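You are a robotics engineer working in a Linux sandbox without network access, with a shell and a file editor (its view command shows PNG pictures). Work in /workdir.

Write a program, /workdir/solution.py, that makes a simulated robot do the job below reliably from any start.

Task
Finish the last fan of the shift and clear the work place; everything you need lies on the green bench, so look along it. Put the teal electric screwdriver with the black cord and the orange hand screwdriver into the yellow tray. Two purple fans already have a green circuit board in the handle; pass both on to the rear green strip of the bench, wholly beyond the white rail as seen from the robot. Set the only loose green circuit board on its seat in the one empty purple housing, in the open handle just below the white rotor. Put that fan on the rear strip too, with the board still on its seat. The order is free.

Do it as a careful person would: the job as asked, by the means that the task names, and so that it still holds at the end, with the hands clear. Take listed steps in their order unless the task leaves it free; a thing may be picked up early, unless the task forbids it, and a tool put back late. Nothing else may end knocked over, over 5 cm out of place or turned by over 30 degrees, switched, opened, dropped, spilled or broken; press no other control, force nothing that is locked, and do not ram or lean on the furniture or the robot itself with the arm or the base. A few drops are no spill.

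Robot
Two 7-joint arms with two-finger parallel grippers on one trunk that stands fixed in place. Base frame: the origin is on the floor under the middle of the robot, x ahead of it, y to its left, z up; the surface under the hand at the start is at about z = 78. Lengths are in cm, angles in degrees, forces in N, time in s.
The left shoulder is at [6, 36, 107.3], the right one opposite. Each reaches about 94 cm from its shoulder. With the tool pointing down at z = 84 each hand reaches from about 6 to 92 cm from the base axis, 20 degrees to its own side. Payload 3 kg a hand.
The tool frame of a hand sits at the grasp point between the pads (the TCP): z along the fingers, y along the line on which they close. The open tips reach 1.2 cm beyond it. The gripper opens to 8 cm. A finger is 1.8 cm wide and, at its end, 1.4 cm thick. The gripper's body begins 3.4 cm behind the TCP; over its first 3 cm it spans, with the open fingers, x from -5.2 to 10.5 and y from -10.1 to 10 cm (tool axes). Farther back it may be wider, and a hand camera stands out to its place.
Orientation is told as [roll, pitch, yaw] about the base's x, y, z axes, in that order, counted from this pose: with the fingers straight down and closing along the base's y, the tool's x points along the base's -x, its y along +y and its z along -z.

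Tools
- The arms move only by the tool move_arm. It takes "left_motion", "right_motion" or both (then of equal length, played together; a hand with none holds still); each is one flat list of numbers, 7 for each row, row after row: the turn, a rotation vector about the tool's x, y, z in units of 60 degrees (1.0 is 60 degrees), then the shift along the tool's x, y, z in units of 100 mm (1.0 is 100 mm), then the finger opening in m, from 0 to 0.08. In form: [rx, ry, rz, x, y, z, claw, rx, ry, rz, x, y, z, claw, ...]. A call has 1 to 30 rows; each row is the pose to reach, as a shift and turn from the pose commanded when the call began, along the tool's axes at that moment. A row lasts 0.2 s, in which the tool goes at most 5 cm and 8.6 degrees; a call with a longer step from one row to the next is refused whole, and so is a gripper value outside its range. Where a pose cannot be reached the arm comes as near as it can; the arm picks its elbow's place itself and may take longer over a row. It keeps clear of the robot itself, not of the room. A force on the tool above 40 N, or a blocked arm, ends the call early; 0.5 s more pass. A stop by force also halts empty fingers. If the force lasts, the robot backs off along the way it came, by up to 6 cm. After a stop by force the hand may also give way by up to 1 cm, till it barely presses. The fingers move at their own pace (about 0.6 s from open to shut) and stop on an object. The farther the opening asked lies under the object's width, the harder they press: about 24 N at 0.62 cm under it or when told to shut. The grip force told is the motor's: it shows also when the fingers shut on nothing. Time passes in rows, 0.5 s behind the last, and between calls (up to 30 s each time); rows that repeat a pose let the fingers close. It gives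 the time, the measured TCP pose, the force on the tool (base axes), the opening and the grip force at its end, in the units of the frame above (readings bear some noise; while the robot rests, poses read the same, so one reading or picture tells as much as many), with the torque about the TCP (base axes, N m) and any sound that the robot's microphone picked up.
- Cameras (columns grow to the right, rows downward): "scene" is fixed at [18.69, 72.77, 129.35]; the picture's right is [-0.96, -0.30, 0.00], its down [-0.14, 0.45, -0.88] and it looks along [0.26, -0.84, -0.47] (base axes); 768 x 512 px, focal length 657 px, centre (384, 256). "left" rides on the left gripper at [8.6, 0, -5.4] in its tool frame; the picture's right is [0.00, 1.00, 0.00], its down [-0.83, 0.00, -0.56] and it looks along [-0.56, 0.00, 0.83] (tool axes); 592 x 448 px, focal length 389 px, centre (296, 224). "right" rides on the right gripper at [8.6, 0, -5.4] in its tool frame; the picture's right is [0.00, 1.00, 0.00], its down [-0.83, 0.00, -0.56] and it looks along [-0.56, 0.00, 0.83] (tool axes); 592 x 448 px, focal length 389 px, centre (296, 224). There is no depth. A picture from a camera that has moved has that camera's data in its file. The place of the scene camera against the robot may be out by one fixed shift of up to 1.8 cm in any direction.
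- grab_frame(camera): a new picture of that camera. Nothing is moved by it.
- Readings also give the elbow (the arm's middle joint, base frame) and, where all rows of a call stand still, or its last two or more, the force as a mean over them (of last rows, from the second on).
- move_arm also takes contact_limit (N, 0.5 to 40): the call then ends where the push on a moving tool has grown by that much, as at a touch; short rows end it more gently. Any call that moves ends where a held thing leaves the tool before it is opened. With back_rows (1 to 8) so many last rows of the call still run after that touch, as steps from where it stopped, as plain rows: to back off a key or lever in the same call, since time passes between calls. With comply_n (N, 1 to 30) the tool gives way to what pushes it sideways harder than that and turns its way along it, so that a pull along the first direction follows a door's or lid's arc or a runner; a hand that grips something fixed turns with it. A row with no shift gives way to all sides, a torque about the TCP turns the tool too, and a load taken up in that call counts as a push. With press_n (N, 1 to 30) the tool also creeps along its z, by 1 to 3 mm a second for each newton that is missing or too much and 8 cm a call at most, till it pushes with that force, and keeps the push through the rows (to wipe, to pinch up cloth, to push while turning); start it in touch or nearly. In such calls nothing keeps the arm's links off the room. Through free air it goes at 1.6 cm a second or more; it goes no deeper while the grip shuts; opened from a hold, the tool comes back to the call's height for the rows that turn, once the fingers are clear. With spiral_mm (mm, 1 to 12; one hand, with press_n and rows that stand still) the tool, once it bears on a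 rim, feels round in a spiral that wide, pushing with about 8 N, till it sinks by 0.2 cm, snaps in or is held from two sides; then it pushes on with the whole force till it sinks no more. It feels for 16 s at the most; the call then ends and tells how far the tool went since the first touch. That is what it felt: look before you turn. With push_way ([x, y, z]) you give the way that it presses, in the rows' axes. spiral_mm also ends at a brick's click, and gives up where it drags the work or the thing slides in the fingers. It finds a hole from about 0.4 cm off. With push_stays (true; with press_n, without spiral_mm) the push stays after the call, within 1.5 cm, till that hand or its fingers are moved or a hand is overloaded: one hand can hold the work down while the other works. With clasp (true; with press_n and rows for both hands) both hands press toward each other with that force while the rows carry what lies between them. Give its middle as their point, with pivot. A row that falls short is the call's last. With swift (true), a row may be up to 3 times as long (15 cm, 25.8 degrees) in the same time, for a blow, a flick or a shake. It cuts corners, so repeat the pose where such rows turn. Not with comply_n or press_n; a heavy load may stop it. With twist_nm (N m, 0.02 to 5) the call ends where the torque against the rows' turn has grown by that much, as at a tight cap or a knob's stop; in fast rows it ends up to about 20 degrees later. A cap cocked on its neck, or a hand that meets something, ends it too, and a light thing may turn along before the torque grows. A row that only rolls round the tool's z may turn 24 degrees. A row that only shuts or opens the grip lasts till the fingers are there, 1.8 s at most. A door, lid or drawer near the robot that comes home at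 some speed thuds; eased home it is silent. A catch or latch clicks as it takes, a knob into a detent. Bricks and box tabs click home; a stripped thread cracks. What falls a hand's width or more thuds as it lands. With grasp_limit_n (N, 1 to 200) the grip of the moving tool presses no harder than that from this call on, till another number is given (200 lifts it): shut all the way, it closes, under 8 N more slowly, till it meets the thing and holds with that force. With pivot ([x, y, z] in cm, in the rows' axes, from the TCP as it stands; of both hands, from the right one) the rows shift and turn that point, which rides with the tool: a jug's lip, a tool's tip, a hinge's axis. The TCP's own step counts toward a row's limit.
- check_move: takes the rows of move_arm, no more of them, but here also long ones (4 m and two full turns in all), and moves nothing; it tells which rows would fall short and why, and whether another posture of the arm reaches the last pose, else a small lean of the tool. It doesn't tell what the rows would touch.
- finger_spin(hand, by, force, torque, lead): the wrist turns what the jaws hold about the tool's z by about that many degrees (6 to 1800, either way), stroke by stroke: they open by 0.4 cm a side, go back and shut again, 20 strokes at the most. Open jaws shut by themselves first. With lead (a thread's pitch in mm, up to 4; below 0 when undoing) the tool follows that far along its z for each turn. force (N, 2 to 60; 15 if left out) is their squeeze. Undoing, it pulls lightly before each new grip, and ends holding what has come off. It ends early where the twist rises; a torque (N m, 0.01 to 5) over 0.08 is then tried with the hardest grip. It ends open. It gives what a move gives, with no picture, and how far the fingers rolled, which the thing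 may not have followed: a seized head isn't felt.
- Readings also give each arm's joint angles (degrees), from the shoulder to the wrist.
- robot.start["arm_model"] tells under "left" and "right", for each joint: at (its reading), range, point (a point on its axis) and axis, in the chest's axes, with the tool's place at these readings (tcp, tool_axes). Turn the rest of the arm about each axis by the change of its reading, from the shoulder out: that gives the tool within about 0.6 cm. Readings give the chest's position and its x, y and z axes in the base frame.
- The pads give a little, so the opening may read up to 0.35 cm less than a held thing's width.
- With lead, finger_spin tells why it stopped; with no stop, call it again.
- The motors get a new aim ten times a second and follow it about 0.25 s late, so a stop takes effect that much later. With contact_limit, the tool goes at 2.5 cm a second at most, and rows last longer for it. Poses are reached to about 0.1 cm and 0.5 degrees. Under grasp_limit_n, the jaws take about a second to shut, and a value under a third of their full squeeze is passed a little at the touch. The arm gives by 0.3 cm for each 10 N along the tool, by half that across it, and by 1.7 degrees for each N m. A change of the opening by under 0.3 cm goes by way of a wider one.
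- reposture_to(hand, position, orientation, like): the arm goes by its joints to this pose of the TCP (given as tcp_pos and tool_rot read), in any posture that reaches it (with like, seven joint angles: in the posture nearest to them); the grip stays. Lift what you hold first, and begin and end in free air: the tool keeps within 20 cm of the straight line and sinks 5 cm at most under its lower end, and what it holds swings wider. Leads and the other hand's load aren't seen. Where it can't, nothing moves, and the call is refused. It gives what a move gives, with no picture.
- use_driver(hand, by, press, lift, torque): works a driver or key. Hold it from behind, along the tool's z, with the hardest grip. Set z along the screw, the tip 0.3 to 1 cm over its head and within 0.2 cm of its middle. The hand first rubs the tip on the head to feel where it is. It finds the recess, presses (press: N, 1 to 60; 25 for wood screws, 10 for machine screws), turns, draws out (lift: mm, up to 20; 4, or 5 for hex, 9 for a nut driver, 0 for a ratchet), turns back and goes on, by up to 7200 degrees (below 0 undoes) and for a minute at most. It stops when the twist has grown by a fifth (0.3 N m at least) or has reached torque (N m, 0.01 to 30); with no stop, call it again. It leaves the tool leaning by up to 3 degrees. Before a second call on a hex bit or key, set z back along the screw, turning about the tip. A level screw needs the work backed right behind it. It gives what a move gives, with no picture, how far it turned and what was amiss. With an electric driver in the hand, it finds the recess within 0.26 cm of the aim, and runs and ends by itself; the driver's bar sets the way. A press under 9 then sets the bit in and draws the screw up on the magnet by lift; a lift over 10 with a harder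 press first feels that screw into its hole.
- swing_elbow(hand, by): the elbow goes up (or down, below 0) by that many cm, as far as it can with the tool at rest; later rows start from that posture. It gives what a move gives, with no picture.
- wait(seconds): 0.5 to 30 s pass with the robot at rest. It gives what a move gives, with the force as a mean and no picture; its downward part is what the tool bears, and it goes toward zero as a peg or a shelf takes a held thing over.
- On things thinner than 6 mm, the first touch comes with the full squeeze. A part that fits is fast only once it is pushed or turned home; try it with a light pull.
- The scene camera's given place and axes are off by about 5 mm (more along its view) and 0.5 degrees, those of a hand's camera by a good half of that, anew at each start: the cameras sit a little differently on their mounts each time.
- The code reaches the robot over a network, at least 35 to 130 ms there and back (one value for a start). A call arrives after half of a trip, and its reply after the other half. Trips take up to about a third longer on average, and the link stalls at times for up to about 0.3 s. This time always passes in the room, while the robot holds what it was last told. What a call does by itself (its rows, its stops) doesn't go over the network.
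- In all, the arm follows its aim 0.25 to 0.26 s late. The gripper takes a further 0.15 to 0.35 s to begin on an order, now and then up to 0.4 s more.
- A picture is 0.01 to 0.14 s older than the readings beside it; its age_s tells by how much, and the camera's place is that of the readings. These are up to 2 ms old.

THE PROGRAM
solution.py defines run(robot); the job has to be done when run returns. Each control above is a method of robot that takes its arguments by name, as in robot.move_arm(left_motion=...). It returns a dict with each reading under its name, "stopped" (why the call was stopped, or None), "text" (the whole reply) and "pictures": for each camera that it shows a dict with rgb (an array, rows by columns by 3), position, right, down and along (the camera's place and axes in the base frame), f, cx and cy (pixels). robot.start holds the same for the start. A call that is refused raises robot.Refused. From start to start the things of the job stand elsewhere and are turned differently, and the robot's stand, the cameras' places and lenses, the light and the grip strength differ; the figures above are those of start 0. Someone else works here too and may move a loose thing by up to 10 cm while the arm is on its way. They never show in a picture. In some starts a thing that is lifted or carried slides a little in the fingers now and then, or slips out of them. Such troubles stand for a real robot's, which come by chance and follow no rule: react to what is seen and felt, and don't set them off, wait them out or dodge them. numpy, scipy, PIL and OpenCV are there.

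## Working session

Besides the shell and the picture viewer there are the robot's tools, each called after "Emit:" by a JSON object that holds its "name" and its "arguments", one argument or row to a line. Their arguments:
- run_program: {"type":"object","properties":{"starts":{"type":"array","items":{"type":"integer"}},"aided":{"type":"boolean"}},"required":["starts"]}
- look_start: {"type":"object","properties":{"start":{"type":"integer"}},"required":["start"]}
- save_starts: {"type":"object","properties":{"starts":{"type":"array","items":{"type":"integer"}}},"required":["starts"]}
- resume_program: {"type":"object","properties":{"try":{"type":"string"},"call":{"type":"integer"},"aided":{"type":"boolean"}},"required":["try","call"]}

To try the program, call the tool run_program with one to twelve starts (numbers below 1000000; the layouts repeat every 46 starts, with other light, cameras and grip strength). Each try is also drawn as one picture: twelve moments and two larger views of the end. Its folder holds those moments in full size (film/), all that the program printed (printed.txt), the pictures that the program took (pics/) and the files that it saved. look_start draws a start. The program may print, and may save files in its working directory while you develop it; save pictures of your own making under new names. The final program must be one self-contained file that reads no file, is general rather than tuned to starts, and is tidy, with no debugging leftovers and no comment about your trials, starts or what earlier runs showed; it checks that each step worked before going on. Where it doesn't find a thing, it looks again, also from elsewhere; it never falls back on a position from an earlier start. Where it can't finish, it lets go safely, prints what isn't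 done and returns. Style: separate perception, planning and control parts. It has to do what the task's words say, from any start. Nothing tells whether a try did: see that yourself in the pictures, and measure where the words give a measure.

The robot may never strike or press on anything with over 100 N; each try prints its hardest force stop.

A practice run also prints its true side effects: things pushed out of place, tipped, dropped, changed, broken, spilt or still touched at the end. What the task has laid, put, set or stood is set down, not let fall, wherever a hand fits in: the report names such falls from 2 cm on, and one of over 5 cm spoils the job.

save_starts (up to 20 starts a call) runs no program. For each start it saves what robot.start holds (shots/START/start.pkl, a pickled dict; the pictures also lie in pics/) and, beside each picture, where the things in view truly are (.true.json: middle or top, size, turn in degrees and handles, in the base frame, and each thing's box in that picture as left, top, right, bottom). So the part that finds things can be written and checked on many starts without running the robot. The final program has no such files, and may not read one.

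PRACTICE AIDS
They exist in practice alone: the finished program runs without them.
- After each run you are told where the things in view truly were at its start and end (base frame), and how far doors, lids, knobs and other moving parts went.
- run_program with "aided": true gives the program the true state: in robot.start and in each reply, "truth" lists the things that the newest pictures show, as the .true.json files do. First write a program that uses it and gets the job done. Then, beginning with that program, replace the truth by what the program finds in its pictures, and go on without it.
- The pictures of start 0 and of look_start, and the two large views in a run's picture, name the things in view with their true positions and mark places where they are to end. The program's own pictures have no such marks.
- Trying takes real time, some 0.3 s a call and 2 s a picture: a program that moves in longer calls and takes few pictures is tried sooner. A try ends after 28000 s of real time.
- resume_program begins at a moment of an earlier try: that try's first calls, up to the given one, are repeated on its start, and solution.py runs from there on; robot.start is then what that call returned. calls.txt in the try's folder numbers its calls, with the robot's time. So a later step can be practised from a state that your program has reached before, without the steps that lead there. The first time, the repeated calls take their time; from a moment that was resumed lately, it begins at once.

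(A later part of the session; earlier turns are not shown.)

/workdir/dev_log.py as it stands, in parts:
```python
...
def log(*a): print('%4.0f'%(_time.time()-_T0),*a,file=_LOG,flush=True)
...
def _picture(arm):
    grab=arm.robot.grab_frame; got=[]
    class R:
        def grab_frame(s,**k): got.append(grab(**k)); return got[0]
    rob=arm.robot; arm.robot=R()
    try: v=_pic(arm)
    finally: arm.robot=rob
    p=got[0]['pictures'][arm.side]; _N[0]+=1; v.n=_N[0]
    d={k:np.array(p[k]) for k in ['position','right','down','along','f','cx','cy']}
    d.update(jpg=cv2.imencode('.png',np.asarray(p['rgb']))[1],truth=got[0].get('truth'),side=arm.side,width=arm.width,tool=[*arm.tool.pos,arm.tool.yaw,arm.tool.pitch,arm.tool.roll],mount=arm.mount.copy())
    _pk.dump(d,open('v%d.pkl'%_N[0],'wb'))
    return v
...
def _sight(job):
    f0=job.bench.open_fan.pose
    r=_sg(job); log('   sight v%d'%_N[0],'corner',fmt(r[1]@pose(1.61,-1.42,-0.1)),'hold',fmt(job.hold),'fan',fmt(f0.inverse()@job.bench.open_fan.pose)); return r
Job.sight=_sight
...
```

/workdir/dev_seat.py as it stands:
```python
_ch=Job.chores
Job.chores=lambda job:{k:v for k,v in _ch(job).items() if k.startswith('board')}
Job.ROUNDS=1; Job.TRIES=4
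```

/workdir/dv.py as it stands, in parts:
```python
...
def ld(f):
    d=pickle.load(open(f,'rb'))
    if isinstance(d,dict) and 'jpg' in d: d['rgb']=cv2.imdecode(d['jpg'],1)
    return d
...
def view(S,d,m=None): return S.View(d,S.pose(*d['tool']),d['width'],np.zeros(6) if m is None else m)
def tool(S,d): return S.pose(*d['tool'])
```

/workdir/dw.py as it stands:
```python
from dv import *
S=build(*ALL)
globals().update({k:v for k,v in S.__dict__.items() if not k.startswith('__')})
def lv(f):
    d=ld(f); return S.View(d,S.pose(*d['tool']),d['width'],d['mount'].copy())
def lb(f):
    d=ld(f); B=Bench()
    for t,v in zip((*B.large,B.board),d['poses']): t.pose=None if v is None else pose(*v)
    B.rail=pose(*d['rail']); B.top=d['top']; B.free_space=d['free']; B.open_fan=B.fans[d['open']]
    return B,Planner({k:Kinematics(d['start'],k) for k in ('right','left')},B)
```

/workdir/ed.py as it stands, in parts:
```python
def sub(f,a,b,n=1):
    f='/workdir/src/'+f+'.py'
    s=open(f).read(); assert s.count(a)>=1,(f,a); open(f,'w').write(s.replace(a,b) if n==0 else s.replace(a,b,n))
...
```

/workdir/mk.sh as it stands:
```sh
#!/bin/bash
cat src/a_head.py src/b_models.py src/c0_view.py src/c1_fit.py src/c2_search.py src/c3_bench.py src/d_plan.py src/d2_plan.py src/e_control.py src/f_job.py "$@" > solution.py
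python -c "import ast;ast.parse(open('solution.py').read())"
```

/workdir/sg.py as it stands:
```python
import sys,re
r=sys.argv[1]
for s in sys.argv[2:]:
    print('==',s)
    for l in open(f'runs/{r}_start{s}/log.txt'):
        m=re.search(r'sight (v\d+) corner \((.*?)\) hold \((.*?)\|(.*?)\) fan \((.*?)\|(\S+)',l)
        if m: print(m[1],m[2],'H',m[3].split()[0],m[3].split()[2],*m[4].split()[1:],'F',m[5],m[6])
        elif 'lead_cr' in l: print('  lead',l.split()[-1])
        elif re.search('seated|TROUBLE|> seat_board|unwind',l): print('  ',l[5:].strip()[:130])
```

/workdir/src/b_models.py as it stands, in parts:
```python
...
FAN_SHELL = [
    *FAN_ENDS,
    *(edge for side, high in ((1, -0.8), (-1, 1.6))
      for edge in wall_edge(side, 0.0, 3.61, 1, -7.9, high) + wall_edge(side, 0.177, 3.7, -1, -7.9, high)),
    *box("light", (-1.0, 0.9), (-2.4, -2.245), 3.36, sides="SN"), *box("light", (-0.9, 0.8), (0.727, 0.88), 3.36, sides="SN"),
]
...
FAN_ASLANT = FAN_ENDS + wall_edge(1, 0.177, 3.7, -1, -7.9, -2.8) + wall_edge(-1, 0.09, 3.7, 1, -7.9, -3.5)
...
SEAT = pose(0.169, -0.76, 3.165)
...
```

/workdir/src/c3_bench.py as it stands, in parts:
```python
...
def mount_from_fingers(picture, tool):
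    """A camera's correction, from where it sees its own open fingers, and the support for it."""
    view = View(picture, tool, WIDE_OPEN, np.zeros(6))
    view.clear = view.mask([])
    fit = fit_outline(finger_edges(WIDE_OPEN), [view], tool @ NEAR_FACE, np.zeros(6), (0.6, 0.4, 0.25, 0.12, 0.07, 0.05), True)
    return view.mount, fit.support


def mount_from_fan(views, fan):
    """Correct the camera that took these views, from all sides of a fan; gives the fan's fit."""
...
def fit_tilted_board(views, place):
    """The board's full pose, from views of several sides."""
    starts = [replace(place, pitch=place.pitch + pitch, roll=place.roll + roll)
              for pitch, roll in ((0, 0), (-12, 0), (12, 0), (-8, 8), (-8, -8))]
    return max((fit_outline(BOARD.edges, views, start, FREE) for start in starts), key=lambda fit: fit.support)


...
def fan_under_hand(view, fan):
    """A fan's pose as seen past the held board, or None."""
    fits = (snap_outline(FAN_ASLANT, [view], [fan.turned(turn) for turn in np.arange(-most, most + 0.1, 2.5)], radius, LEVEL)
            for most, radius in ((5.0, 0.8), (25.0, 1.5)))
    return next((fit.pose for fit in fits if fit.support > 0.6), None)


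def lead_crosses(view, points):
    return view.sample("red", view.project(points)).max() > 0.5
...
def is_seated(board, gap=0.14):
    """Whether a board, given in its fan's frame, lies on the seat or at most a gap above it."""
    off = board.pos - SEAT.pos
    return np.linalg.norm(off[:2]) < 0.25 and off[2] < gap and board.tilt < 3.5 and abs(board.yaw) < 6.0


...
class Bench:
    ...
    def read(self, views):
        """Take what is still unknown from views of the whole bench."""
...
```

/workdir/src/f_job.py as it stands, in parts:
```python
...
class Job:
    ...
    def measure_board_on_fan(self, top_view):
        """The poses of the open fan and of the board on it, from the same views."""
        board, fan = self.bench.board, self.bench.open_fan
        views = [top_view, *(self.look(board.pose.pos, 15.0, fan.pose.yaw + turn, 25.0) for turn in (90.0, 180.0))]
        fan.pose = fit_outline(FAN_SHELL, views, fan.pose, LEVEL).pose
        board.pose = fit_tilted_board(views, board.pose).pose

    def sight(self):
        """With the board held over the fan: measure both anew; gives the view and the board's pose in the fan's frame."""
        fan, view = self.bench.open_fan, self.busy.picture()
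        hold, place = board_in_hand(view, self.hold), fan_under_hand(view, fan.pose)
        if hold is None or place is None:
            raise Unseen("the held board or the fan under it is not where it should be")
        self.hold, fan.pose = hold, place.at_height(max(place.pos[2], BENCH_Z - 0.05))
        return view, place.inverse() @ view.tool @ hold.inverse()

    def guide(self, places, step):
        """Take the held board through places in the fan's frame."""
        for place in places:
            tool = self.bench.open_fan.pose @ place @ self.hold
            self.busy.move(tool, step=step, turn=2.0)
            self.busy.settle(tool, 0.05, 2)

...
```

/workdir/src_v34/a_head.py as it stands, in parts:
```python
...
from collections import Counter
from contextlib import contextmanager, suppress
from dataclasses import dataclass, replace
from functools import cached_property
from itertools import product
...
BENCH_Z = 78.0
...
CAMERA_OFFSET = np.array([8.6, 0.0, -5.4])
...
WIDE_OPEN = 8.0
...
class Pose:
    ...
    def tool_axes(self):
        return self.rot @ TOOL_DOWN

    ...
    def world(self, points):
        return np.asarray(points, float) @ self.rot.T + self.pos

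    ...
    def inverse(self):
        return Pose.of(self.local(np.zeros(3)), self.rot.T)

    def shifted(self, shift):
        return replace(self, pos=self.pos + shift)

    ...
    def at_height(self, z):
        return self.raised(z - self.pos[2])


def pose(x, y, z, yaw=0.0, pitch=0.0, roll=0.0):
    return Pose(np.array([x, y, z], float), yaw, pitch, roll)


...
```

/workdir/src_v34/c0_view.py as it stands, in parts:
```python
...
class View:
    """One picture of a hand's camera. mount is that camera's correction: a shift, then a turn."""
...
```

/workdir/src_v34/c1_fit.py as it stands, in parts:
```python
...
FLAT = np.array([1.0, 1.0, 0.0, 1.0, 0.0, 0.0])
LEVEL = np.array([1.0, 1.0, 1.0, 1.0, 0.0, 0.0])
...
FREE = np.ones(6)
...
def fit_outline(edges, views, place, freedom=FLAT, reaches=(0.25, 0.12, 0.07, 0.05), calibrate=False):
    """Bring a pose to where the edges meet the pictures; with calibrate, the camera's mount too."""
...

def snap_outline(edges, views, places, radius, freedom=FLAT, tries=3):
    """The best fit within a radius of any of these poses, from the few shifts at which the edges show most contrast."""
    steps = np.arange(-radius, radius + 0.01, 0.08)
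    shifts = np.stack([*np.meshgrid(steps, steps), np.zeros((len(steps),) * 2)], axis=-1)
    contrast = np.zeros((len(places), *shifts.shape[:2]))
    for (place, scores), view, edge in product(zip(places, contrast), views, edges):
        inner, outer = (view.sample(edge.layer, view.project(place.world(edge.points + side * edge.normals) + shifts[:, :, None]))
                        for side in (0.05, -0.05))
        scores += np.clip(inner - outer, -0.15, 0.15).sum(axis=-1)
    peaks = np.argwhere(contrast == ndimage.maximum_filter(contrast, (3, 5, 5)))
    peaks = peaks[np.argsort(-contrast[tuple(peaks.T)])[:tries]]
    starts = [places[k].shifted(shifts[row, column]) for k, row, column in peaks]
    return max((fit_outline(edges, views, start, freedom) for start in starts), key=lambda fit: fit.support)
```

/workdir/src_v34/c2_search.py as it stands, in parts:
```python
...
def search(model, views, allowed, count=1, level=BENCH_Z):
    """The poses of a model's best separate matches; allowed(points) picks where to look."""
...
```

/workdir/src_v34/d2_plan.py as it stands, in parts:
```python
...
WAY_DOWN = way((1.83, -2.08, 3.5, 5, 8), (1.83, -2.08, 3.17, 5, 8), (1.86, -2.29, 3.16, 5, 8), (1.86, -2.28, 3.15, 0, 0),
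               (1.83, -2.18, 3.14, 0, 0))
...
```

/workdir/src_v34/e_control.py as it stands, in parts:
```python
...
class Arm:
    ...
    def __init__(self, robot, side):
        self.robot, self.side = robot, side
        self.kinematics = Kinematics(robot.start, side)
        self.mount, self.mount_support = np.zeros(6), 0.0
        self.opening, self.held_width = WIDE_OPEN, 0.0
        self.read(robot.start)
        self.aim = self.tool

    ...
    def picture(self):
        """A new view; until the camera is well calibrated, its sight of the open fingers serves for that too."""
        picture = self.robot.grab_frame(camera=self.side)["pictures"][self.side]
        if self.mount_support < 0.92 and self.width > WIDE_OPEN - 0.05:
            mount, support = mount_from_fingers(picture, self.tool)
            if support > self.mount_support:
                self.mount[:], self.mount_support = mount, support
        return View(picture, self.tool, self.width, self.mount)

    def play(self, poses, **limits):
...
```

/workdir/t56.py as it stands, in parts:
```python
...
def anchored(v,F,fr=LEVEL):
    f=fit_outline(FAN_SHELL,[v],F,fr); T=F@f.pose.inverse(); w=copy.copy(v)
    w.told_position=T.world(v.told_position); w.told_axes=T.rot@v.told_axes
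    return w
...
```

```bash
cd /workdir; cat > t59.py <<'E'
from dw import *
import sys,glob,copy,os
tot=[]
for d in sys.argv[1:]:
    off={}
    for f in glob.glob(f'{d}/v*.pkl'):
        dd=ld(f); t=pose(*dd['tool'])
        off.setdefault(dd['side'],[]).append((dd['position']-(t.pos+t.tool_axes@CAMERA_OFFSET)))
    def mk(n,w,mount=None):
        f=f'{d}/v{n}.pkl'; dd=ld(f); v=lv(f); v.side=dd['side']
        v.told_position=v.told_position*(1-w)+w*(dd['position']-np.median(off[dd['side']],0))
        if mount is not None: v.mount=mount
        return v
    L=open(f'{d}/log.txt').read().split('\n'); M={}
    for i,l in enumerate(L):
        m=re.search(r'mount_from_fan \[v(\d+) .*?\] \((.*?)\|(.*?)\)',l)
        if m:
            n=int(m[1]); F=pose(*map(float,(m[2]+' '+m[3]).split())); row=[]
            for w in (0,.5,1):
                mount=mk(n,w).mount.copy(); vs=[mk(k,w,mount) for k in range(n,n+4)]
                row.append(mount_from_fan(vs,F).support); M[vs[0].side,w]=mount
            print(d,'cal',np.round(row,2)); tot.append(row)
        m=re.search(r'fit_tilted_board \[v(\d+) v(\d+) v(\d+)\] \((.*?)\|(.*?)\)',l)
        if not m: continue
        b=pose(*map(float,(m[4]+' '+m[5]).split())); sides={ld(f'{d}/v{m[j]}.pkl')['side'] for j in (1,2,3)}
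        if len(sides)>1 or (list(sides)[0],0) not in M: continue
        s=sides.pop(); fs=[fit_tilted_board([mk(m[j],w,M[s,w]) for j in (1,2,3)],b) for w in (0,.5,1)]
        print('   ',m[1],*['%.2f z%.2f'%(f.support,f.pose.pos[2]) for f in fs]); tot.append([f.support for f in fs])
print(np.mean(tot,0))
E
python t59.py runs/035_start{0,1,2,4,5} > o1.txt & python t59.py runs/035_start{7,10,12,13,14} > o2.txt; wait; cat o1.txt o2.txt
```

```text
runs/035_start0 cal [0.98 0.98 0.98]
    17 0.96 z78.45 0.96 z78.43 0.94 z78.41
    41 0.82 z81.40 0.92 z81.32 0.91 z81.27
    45 0.74 z81.34 0.86 z81.24 0.90 z81.20
    57 0.74 z81.38 0.90 z81.37 0.91 z81.39
runs/035_start1 cal [0.97 0.97 0.95]
    20 0.94 z78.43 0.91 z78.43 0.86 z78.42
    45 0.87 z81.24 0.85 z81.23 0.83 z81.24
runs/035_start2 cal [0.99 0.97 0.9 ]
    17 0.88 z78.43 0.93 z78.42 0.93 z78.42
    45 0.90 z81.20 0.92 z81.20 0.92 z81.20
runs/035_start4 cal [0.98 0.98 0.98]
    20 0.98 z78.46 0.98 z78.45 0.98 z78.45
    48 0.89 z81.45 0.89 z81.45 0.90 z81.44
    61 0.87 z81.19 0.87 z81.19 0.88 z81.19
runs/035_start5 cal [0.9  0.98 0.98]
    20 0.42 z78.31 0.42 z78.29 0.42 z78.29
    27 0.86 z78.42 0.89 z78.43 0.90 z78.44
    34 0.82 z81.66 0.84 z81.66 0.86 z81.67
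[0.86830962 0.8951886  0.89087836]
runs/035_start7 cal [0.96 0.96 0.96]
    20 0.92 z78.43 0.93 z78.42 0.94 z78.41
    39 0.90 z81.23 0.91 z81.20 0.91 z81.17
runs/035_start10 cal [0.96 0.97 0.97]
    22 0.96 z78.40 0.96 z78.35 0.96 z78.31
    51 0.91 z81.23 0.90 z81.19 0.90 z81.16
runs/035_start12 cal [0.87 0.96 0.97]
    20 0.90 z78.47 0.95 z78.44 0.95 z78.42
    26 0.93 z78.39 0.96 z78.40 0.93 z78.41
    56 0.77 z81.16 0.81 z81.17 0.87 z81.18
runs/035_start13 cal [0.97 0.97 0.96]
    20 0.75 z78.47 0.88 z78.43 0.87 z78.40
    28 0.91 z78.39 0.95 z78.40 0.88 z78.41
    48 0.76 z81.59 0.89 z81.54 0.88 z81.47
runs/035_start14 cal [0.92 0.95 0.96]
    20 0.81 z78.38 0.87 z78.40 0.90 z78.43
    35 0.82 z81.08 0.87 z81.12 0.84 z81.16
[0.88562021 0.92277321 0.9206386 ]
```

```bash
cd /workdir; grep -h STOP runs/035_start*/log.txt | cut -c1-170 | head -30; sed -n 120,150p runs/035_start0/calls.txt | cut -c1-200; python sg.py 034 3 6 8 9 11 | grep -E "==|seated|seat_b|TROUB"; diff <(grep -A3 "DIPPED, \*WAY" src_v34/d2_plan.py src_v34/d_plan.py) <(grep -A3 "DIPPED, \*WAY" src/d2_plan.py src/d_plan.py); grep -n "WAY_DOWN" src_v34/*.py | cut -c1-220
```

```text
 416    STOP right (25.52 11.40 82.81|-179.3 5.6 -0.1) F 8 
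 494    STOP right (25.56 11.67 82.85|-177.4 4.3 2.8) F 8 
 209    STOP right (52.58 -11.20 80.19|7.6 -6.5 -0.4) F 0 stopped in row 3 (right hand): the held thing left the tool; the commanded pose is now the measured one
 485    STOP right (28.60 4.13 82.84|97.7 4.5 0.5) F 8 
 580    STOP right (28.00 4.71 82.94|92.3 1.8 3.0) F 9 
 429    STOP left (31.42 2.92 82.81|143.0 5.5 0.9) F 9 
 114    STOP right (30.91 -2.36 81.06|-148.8 -0.2 0.1) F 1 stopped in row 1 (right hand): the force on the tool changed by as much as was asked; the commanded pose now l
120 191.0 s move_arm
121 192.0 s move_arm
122 193.1 s move_arm
123 193.2 s grab_frame
124 195.0 s move_arm
125 196.1 s move_arm
126 197.1 s move_arm
127 197.2 s grab_frame
128 198.7 s move_arm
129 200.3 s move_arm
130 201.4 s move_arm
131 202.4 s move_arm
132 203.5 s move_arm
133 204.7 s move_arm
134 205.8 s move_arm
135 205.9 s grab_frame
136 207.7 s move_arm
137 208.8 s move_arm
138 209.8 s move_arm
139 209.9 s grab_frame
140 211.2 s move_arm
141 212.2 s move_arm
142 212.3 s grab_frame
143 214.2 s move_arm
144 214.3 s grab_frame
145 215.9 s move_arm
146 217.6 s move_arm
147 218.6 s move_arm
148 219.6 s move_arm
149 220.5 s move_arm
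150 221.6 s move_arm
== 3
   > seat_board  right False
   TROUBLE Slipped the held thing left the fingers (50.97 5.03 81.21|10.0 5.9 0.2) [29, 35, 13, 110, -7, 41, 36]
   > seat_board  right False
   seated False (0.29 -0.08 0.51|1.4 -6.7 3.2)
   seated True (-0.02 0.03 0.03|0.1 -0.2 -3.0)
   seated True (-0.02 0.03 0.05|0.1 1.1 0.4)
   seated True (-0.03 0.05 0.02|-0.0 2.1 -0.3)
== 6
   > seat_board  right False
   seated True (0.03 0.07 0.17|-0.1 -0.7 -0.0)
   seated True (-0.06 -0.03 0.00|0.4 1.4 0.2)
   TROUBLE Slipped the held thing left the fingers (40.53 8.22 83.00|-87.5 0.2 -0.2) [46, 11, -6, 148, 3, 21, -51]
   seated True (-0.02 0.05 0.05|-0.1 1.4 0.4)
== 8
   > seat_board  left False
   seated True (0.00 0.00 0.12|0.8 -1.2 0.7)
   seated True (-0.05 0.06 0.03|0.1 0.5 0.2)
   TROUBLE Slipped the held thing left the fingers (40.88 31.51 82.19|-177.6 0.1 0.0) [38, 65, 41, 66, -42, 63, -102]
   seated True (-0.03 0.08 0.08|0.1 0.0 0.2)
== 9
   > seat_board  right False
   TROUBLE Slipped the held thing left the fingers (59.89 13.72 81.20|9.3 6.0 0.0) [35, 55, 10, 72, -6, 59, 35]
   TROUBLE Trouble the views of the board do not agree (60.43 7.48 84.69|48.2 -0.8 0.0) [27, 42, 14, 92, -13, 47, -2]
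   > seat_board  right False
   seated True (-0.10 -0.03 0.02|2.3 0.6 -1.0)
   seated True (-0.07 -0.02 0.00|1.0 0.9 0.4)
   TROUBLE Slipped the held thing left the fingers (34.34 -14.50 83.00|96.9 0.1 -0.2) [11, 1, 26, 164, -3, 15, -57]
   TROUBLE Slipped the held thing left the fingers (52.38 -30.71 84.70|108.4 0.0 0.0) [-17, 12, 22, 144, -11, 26, -94]
   TROUBLE Touched the held thing met something on its way down (53.63 -36.21 81.55|-71.1 0.0 -0.2) [-14, 18, 12, 141, -10, 22, 78]
   seated True (-0.05 -0.01 0.05|1.0 -0.1 -0.4)
== 11
   > seat_board  right False
   seated False (0.10 -0.01 0.31|-1.2 -4.2 0.7)
   seated False (0.04 -0.03 0.22|-1.9 -0.3 -0.1)
   seated True (0.04 0.00 0.15|-0.2 0.1 -0.1)
   seated True (-0.03 -0.00 0.03|-0.2 0.9 0.4)
   seated True (-0.03 0.01 0.06|-1.1 3.3 1.2)
0a1,4
> src/d2_plan.py:DIPPED, *WAY_DOWN = way((1.83, -2.08, 3.12, 3, 8), (1.86, -2.29, 3.12, 3, 8), (1.86, -2.28, 3.13, 0, 0), (1.83, -2.18, 3.13, 0, 0))
> src/d2_plan.py-
> src/d2_plan.py-
> src/d2_plan.py-@dataclass(frozen=True)
src_v34/d2_plan.py:25:WAY_DOWN = way((1.83, -2.08, 3.5, 5, 8), (1.83, -2.08, 3.17, 5, 8), (1.86, -2.29, 3.16, 5, 8), (1.86, -2.28, 3.15, 0, 0),
src_v34/d2_plan.py:172:        tools = [fan.pose @ step @ grip.pose for step in (WAY_IN[0], UNDER_LEAD[0], PAST_LEAD[1], WAY_DOWN[1], WAY_DOWN[3])]
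src_v34/f_job.py:280:                self.guide(WAY_DOWN, 0.1)
```

```bash
cd /workdir; cat > t60.py <<'E'
from dw import *
import sys
for d in sys.argv[1:]:
    L=open(f'{d}/log.txt').read().split('\n'); F=None
    for i,l in enumerate(L):
        m=re.search(r'(?:board_on_fan v\d+ fan|mount_from_fan.*=> fit[\d.]+)\((.*?)\|(.*?)\)',l)
        if m: F=pose(*map(float,(m[1]+' '+m[2]).split()))
        m=re.search(r'sight v(\d+) corner \((.*?)\) hold \((.*?)\|(.*?)\) fan \((.*?)\|(.*?)\)',l)
        if not m: continue
        H=pose(*map(float,(m[3]+' '+m[4]).split())); F=F@pose(*map(float,(m[5]+' '+m[6]).split()))
        if 'seated' not in L[i+1]: continue
        v=lv(f'{d}/v{m[1]}.pkl'); B=v.tool@H.inverse(); out=[]
        for st,fr in ((F,LEVEL),(F,FREE),(F.at_height(78.),FLAT)):
            f=snap_outline(FAN_ASLANT,[v],[st],0.4,fr); r=SEAT.inverse()@f.pose.inverse()@B
            out.append('%.2f z%.2f p%4.1f r%4.1f (%5.2f %5.2f %5.2f|%4.1f %4.1f %4.1f) '%(f.support,f.pose.pos[2]-78,f.pose.pitch,f.pose.roll,*r.values))
        print(d[8:].replace('_start',''),m[1],*out)
E
python t60.py runs/035_start*
```

```text
0 31 0.80 z-0.14 p-0.0 r 0.0 ( 0.09 -0.03  0.26|-0.5 -2.3  0.1)  0.97 z0.01 p-0.3 r 1.5 ( 0.00  0.05  0.13| 0.5 -2.0 -1.4)  0.54 z0.00 p-0.0 r 0.0 (-0.01  0.04  0.11|-0.6 -2.3  0.1) 
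0 35 0.74 z-0.15 p-0.0 r 0.0 ( 0.07 -0.02  0.26|-1.4 -0.1 -0.4)  0.94 z0.01 p-0.6 r 1.5 (-0.04  0.06  0.12|-0.1  0.5 -1.9)  0.55 z0.00 p-0.0 r 0.0 (-0.04  0.05  0.11|-1.4 -0.1 -0.4) 
0 53 0.89 z0.02 p-0.0 r 0.0 (-0.04  0.13  0.13|-2.2  0.8  4.1)  0.91 z0.07 p-0.1 r 0.6 (-0.07  0.16  0.09|-1.8  0.9  3.5)  0.85 z0.00 p-0.0 r 0.0 (-0.03  0.13  0.15|-2.2  0.8  4.1) 
1 32 0.58 z-0.16 p-0.0 r 0.0 ( 0.07 -0.03  0.30|-1.8 -0.3  1.1)  0.91 z0.02 p-1.4 r 1.8 (-0.02  0.06  0.15| 0.0  1.1 -0.7)  0.64 z0.00 p-0.0 r 0.0 ( 0.01  0.04  0.14|-1.3 -0.3  1.1) 
10 43 0.90 z-0.01 p-0.0 r 0.0 (-0.05  0.09  0.22|-2.2  1.2  1.8)  0.94 z0.05 p-0.2 r 0.6 (-0.09  0.12  0.16|-1.7  1.4  1.1)  0.91 z0.00 p-0.0 r 0.0 (-0.06  0.09  0.21|-2.2  1.2  1.8) 
12 41 0.76 z-0.12 p-0.0 r 0.0 ( 0.09 -0.02  0.25|-1.3  0.0 -0.3)  0.93 z-0.01 p-0.8 r 1.2 ( 0.01  0.05  0.14|-0.4  0.8 -1.5)  0.66 z0.00 p-0.0 r 0.0 ( 0.01  0.04  0.12|-1.2  0.0 -0.3) 
13 46 0.80 z-0.12 p-0.0 r 0.0 ( 0.17 -0.01  0.35|-1.7 -1.5 -1.8)  0.98 z0.00 p-0.2 r 1.2 ( 0.11  0.06  0.24|-0.8 -1.3 -3.0)  0.59 z0.00 p-0.0 r 0.0 ( 0.09  0.05  0.23|-1.7 -1.5 -1.8) 
13 56 0.71 z-0.04 p-0.0 r 0.0 ( 0.16 -0.01  0.25|-1.3 -1.6  0.5)  0.96 z0.04 p-1.4 r 0.9 ( 0.08  0.04  0.17|-0.5 -0.2 -0.4)  0.66 z0.00 p-0.0 r 0.0 ( 0.13  0.00  0.21|-1.3 -1.6  0.5) 
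13 60 0.97 z0.06 p-0.0 r 0.0 ( 0.01  0.03  0.13| 1.1 -0.7  0.2)  0.98 z0.04 p-0.0 r-0.2 ( 0.01  0.02  0.14| 1.0 -0.7  0.4)  0.72 z0.00 p-0.0 r 0.0 ( 0.05  0.01  0.18| 1.0 -0.7  0.2) 
2 31 0.85 z-0.09 p-0.0 r 0.0 ( 0.05 -0.01  0.20|-0.2 -0.1 -0.2)  0.91 z0.01 p-0.7 r 1.0 (-0.02  0.03  0.11| 0.5  0.6 -1.1)  0.66 z0.00 p-0.0 r 0.0 (-0.01  0.02  0.12|-0.2 -0.1 -0.2) 
2 35 0.75 z-0.08 p-0.0 r 0.0 ( 0.03  0.05  0.25|-1.7  0.8  3.4)  0.83 z0.04 p-0.8 r 1.1 (-0.04  0.11  0.15|-0.8  1.6  2.2)  0.63 z0.00 p-0.0 r 0.0 (-0.05  0.09  0.17|-2.1  0.8  3.4) 
2 40 0.87 z-0.05 p-0.0 r 0.0 ( 0.04  0.03  0.22|-0.5 -1.4 -0.2)  0.90 z0.03 p-0.1 r 0.7 (-0.00  0.06  0.15|-0.0 -1.3 -0.9)  0.66 z0.00 p-0.0 r 0.0 ( 0.00  0.04  0.17|-0.5 -1.4 -0.2) 
2 44 0.76 z-0.09 p-0.0 r 0.0 ( 0.03  0.00  0.22|-0.3 -1.7  0.3)  0.87 z0.05 p-0.4 r 1.3 (-0.03  0.06  0.10| 0.5 -1.3 -1.0)  0.58 z0.00 p-0.0 r 0.0 (-0.03  0.04  0.13|-0.6 -1.7  0.3) 
4 36 0.78 z-0.27 p-0.0 r 0.0 ( 0.11 -0.09  0.34|-0.7 -1.4 -0.2)  0.86 z-0.14 p-0.3 r 1.4 ( 0.04 -0.02  0.22| 0.2 -1.1 -1.7)  0.47 z0.00 p-0.0 r 0.0 (-0.06  0.02  0.06|-0.7 -1.4 -0.2) 
4 40 0.78 z-0.14 p-0.0 r 0.0 ( 0.08 -0.03  0.23|-0.4 -0.4  0.2)  0.89 z0.05 p-0.4 r 1.9 (-0.03  0.06  0.07| 0.8  0.0 -1.7)  0.54 z0.00 p-0.0 r 0.0 (-0.01  0.03  0.10|-0.4 -0.4  0.2) 
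4 44 0.83 z-0.10 p-0.0 r 0.0 ( 0.07  0.00  0.23|-0.4 -1.7  0.5)  0.90 z0.06 p 0.0 r 1.7 (-0.02  0.08  0.08| 0.7 -1.7 -1.2)  0.56 z0.00 p-0.0 r 0.0 (-0.01  0.05  0.12|-0.4 -1.7  0.5) 
4 60 0.87 z0.04 p-0.0 r 0.0 (-0.00  0.06  0.14| 0.2 -0.8  0.3)  0.89 z0.06 p 0.3 r 0.2 (-0.01  0.06  0.12| 0.2 -1.1  0.1)  0.75 z0.00 p-0.0 r 0.0 ( 0.02  0.06  0.17| 0.1 -0.8  0.3) 
5 46 0.88 z0.06 p-0.0 r 0.0 (-0.04  0.10  0.05| 0.1  0.3  0.3)  0.94 z0.02 p 0.2 r-0.5 (-0.01  0.07  0.09|-0.2  0.1  0.8)  0.75 z0.00 p-0.0 r 0.0 ( 0.00  0.07  0.11| 0.0  0.3  0.3) 
7 33 0.79 z-0.24 p-0.0 r 0.0 ( 0.15 -0.12  0.31|-0.6 -0.2 -0.5)  0.85 z-0.13 p-0.9 r 1.1 ( 0.06 -0.06  0.21| 0.3  0.7 -1.6)  0.49 z0.00 p-0.0 r 0.0 (-0.02 -0.01  0.06|-0.7 -0.2 -0.5) 
7 38 0.72 z-0.14 p-0.0 r 0.0 ( 0.09 -0.03  0.18|-0.5 -0.5  0.0)  0.89 z0.00 p-0.8 r 1.3 (-0.02  0.03  0.06| 0.6  0.3 -1.3)  0.55 z0.00 p-0.0 r 0.0 (-0.01  0.02  0.04|-0.4 -0.5  0.0) 
```

```bash
cd /workdir; cat ed.py; cp -r src src_v35; cat > e2.py <<'E'
from ed import *
sub('a_head','from contextlib import contextmanager, suppress\n','from contextlib import contextmanager, suppress\nfrom copy import copy\n')
sub('c1_fit','''def snap_outline(''','''def anchored(view, edges, place):
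    """The view, with its camera shifted and turned till it shows the edges exactly at this pose."""
    error, moved = place @ fit_outline(edges, [view], place, FREE).pose.inverse(), copy(view)
    moved.told_position, moved.told_axes = error.world(view.told_position), error.rot @ view.told_axes
    return moved


def snap_outline(''')
sub('c3_bench','''    """A fan's pose as seen past the held board, or None."""''','''    """A fan's pose as seen past the held board, or None; a touch on its handle tips it a little."""''')
sub('c3_bench','''    return next((fit.pose for fit in fits if fit.support > 0.6), None)


def lead''','''    for level in fits:
        tipped = fit_outline(FAN_ASLANT, [view], level.pose, FREE)
        fit = tipped if tipped.support > level.support + 0.04 else level
        if fit.support > 0.6:
            return fit.pose
    return None


def lead''')
sub('c3_bench','board.tilt < 3.5 and','board.tilt < 4.0 and')
sub('d2_plan','(1.86, -2.28, 3.13, 0, 0), (1.83, -2.18, 3.13, 0, 0))','(1.86, -2.28, 3.13, 2, 0), (1.83, -2.18, 3.13, 2, 0))')
sub('e_control','''        self.opening, self.held_width = WIDE_OPEN, 0.0
''','''        self.opening, self.held_width = WIDE_OPEN, 0.0
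        self.discrepancies = []
''')
sub('e_control','''        if self.mount_support < 0.92 and self.width > WIDE_OPEN - 0.05:
            mount, support = mount_from_fingers(picture, self.tool)
            if support > self.mount_support:
                self.mount[:], self.mount_support = mount, support
        return View(picture, self.tool, self.width, self.mount)
''','''        tool = self.tool_at(picture)
        if self.mount_support < 0.92 and self.width > WIDE_OPEN - 0.05:
            mount, support = mount_from_fingers(picture, tool)
            if support > self.mount_support:
                self.mount[:], self.mount_support = mount, support
        return View(picture, tool, self.width, self.mount)

    def tool_at(self, picture):
        """Halfway between the last reading and what the picture tells, once their steady difference is taken out."""
        self.discrepancies.append(picture["position"] - self.tool.pos - self.tool.tool_axes @ CAMERA_OFFSET)
        return self.tool.shifted((self.discrepancies[-1] - np.median(self.discrepancies, axis=0)) / 2.0)
''')
sub('f_job','''        board.pose = fit_tilted_board(views, board.pose).pose
''','''        board.pose = fit_tilted_board([anchored(view, FAN_SHELL, fan.pose) for view in views], board.pose).pose
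''')
sub('f_job','''        self.hold, fan.pose = hold, place.at_height(max(place.pos[2], BENCH_Z - 0.05))
''','''        self.hold, fan.pose = hold, pose(*place.pos[:2], max(place.pos[2], BENCH_Z - 0.05), place.yaw)
''')
sub('f_job','''                self.guide(WAY_DOWN, 0.1)
                if is_seated''','''                self.guide(WAY_DOWN, 0.1)
            with suppress(Unseen):
                if is_seated''')
E
python e2.py; sed -i "s/tool=\[\*arm.tool.pos,arm.tool.yaw,arm.tool.pitch,arm.tool.roll\]/tool=v.tool.values.tolist()/" dev_log.py; sed -i "s/,'fan',fmt(f0.inverse()@job.bench.open_fan.pose))/,'fan',fmt(f0.inverse()@job.bench.open_fan.pose),'F %.1f'%job.busy.force)/" dev_log.py; sed -i 's/Job.TRIES=4/Job.TRIES=6/' dev_seat.py; ./mk.sh dev_log.py dev_seat.py; python -c "import solution" ; rm -f log.txt
```

```text
def sub(f,a,b,n=1):
    f='/workdir/src/'+f+'.py'
    s=open(f).read(); assert s.count(a)>=1,(f,a); open(f,'w').write(s.replace(a,b) if n==0 else s.replace(a,b,n))
def between(f,a,b,new):
    f='/workdir/src/'+f+'.py'
    s=open(f).read(); i=s.index(a); j=s.index(b,i) if b else len(s); open(f,'w').write(s[:i]+new+s[j:])
```

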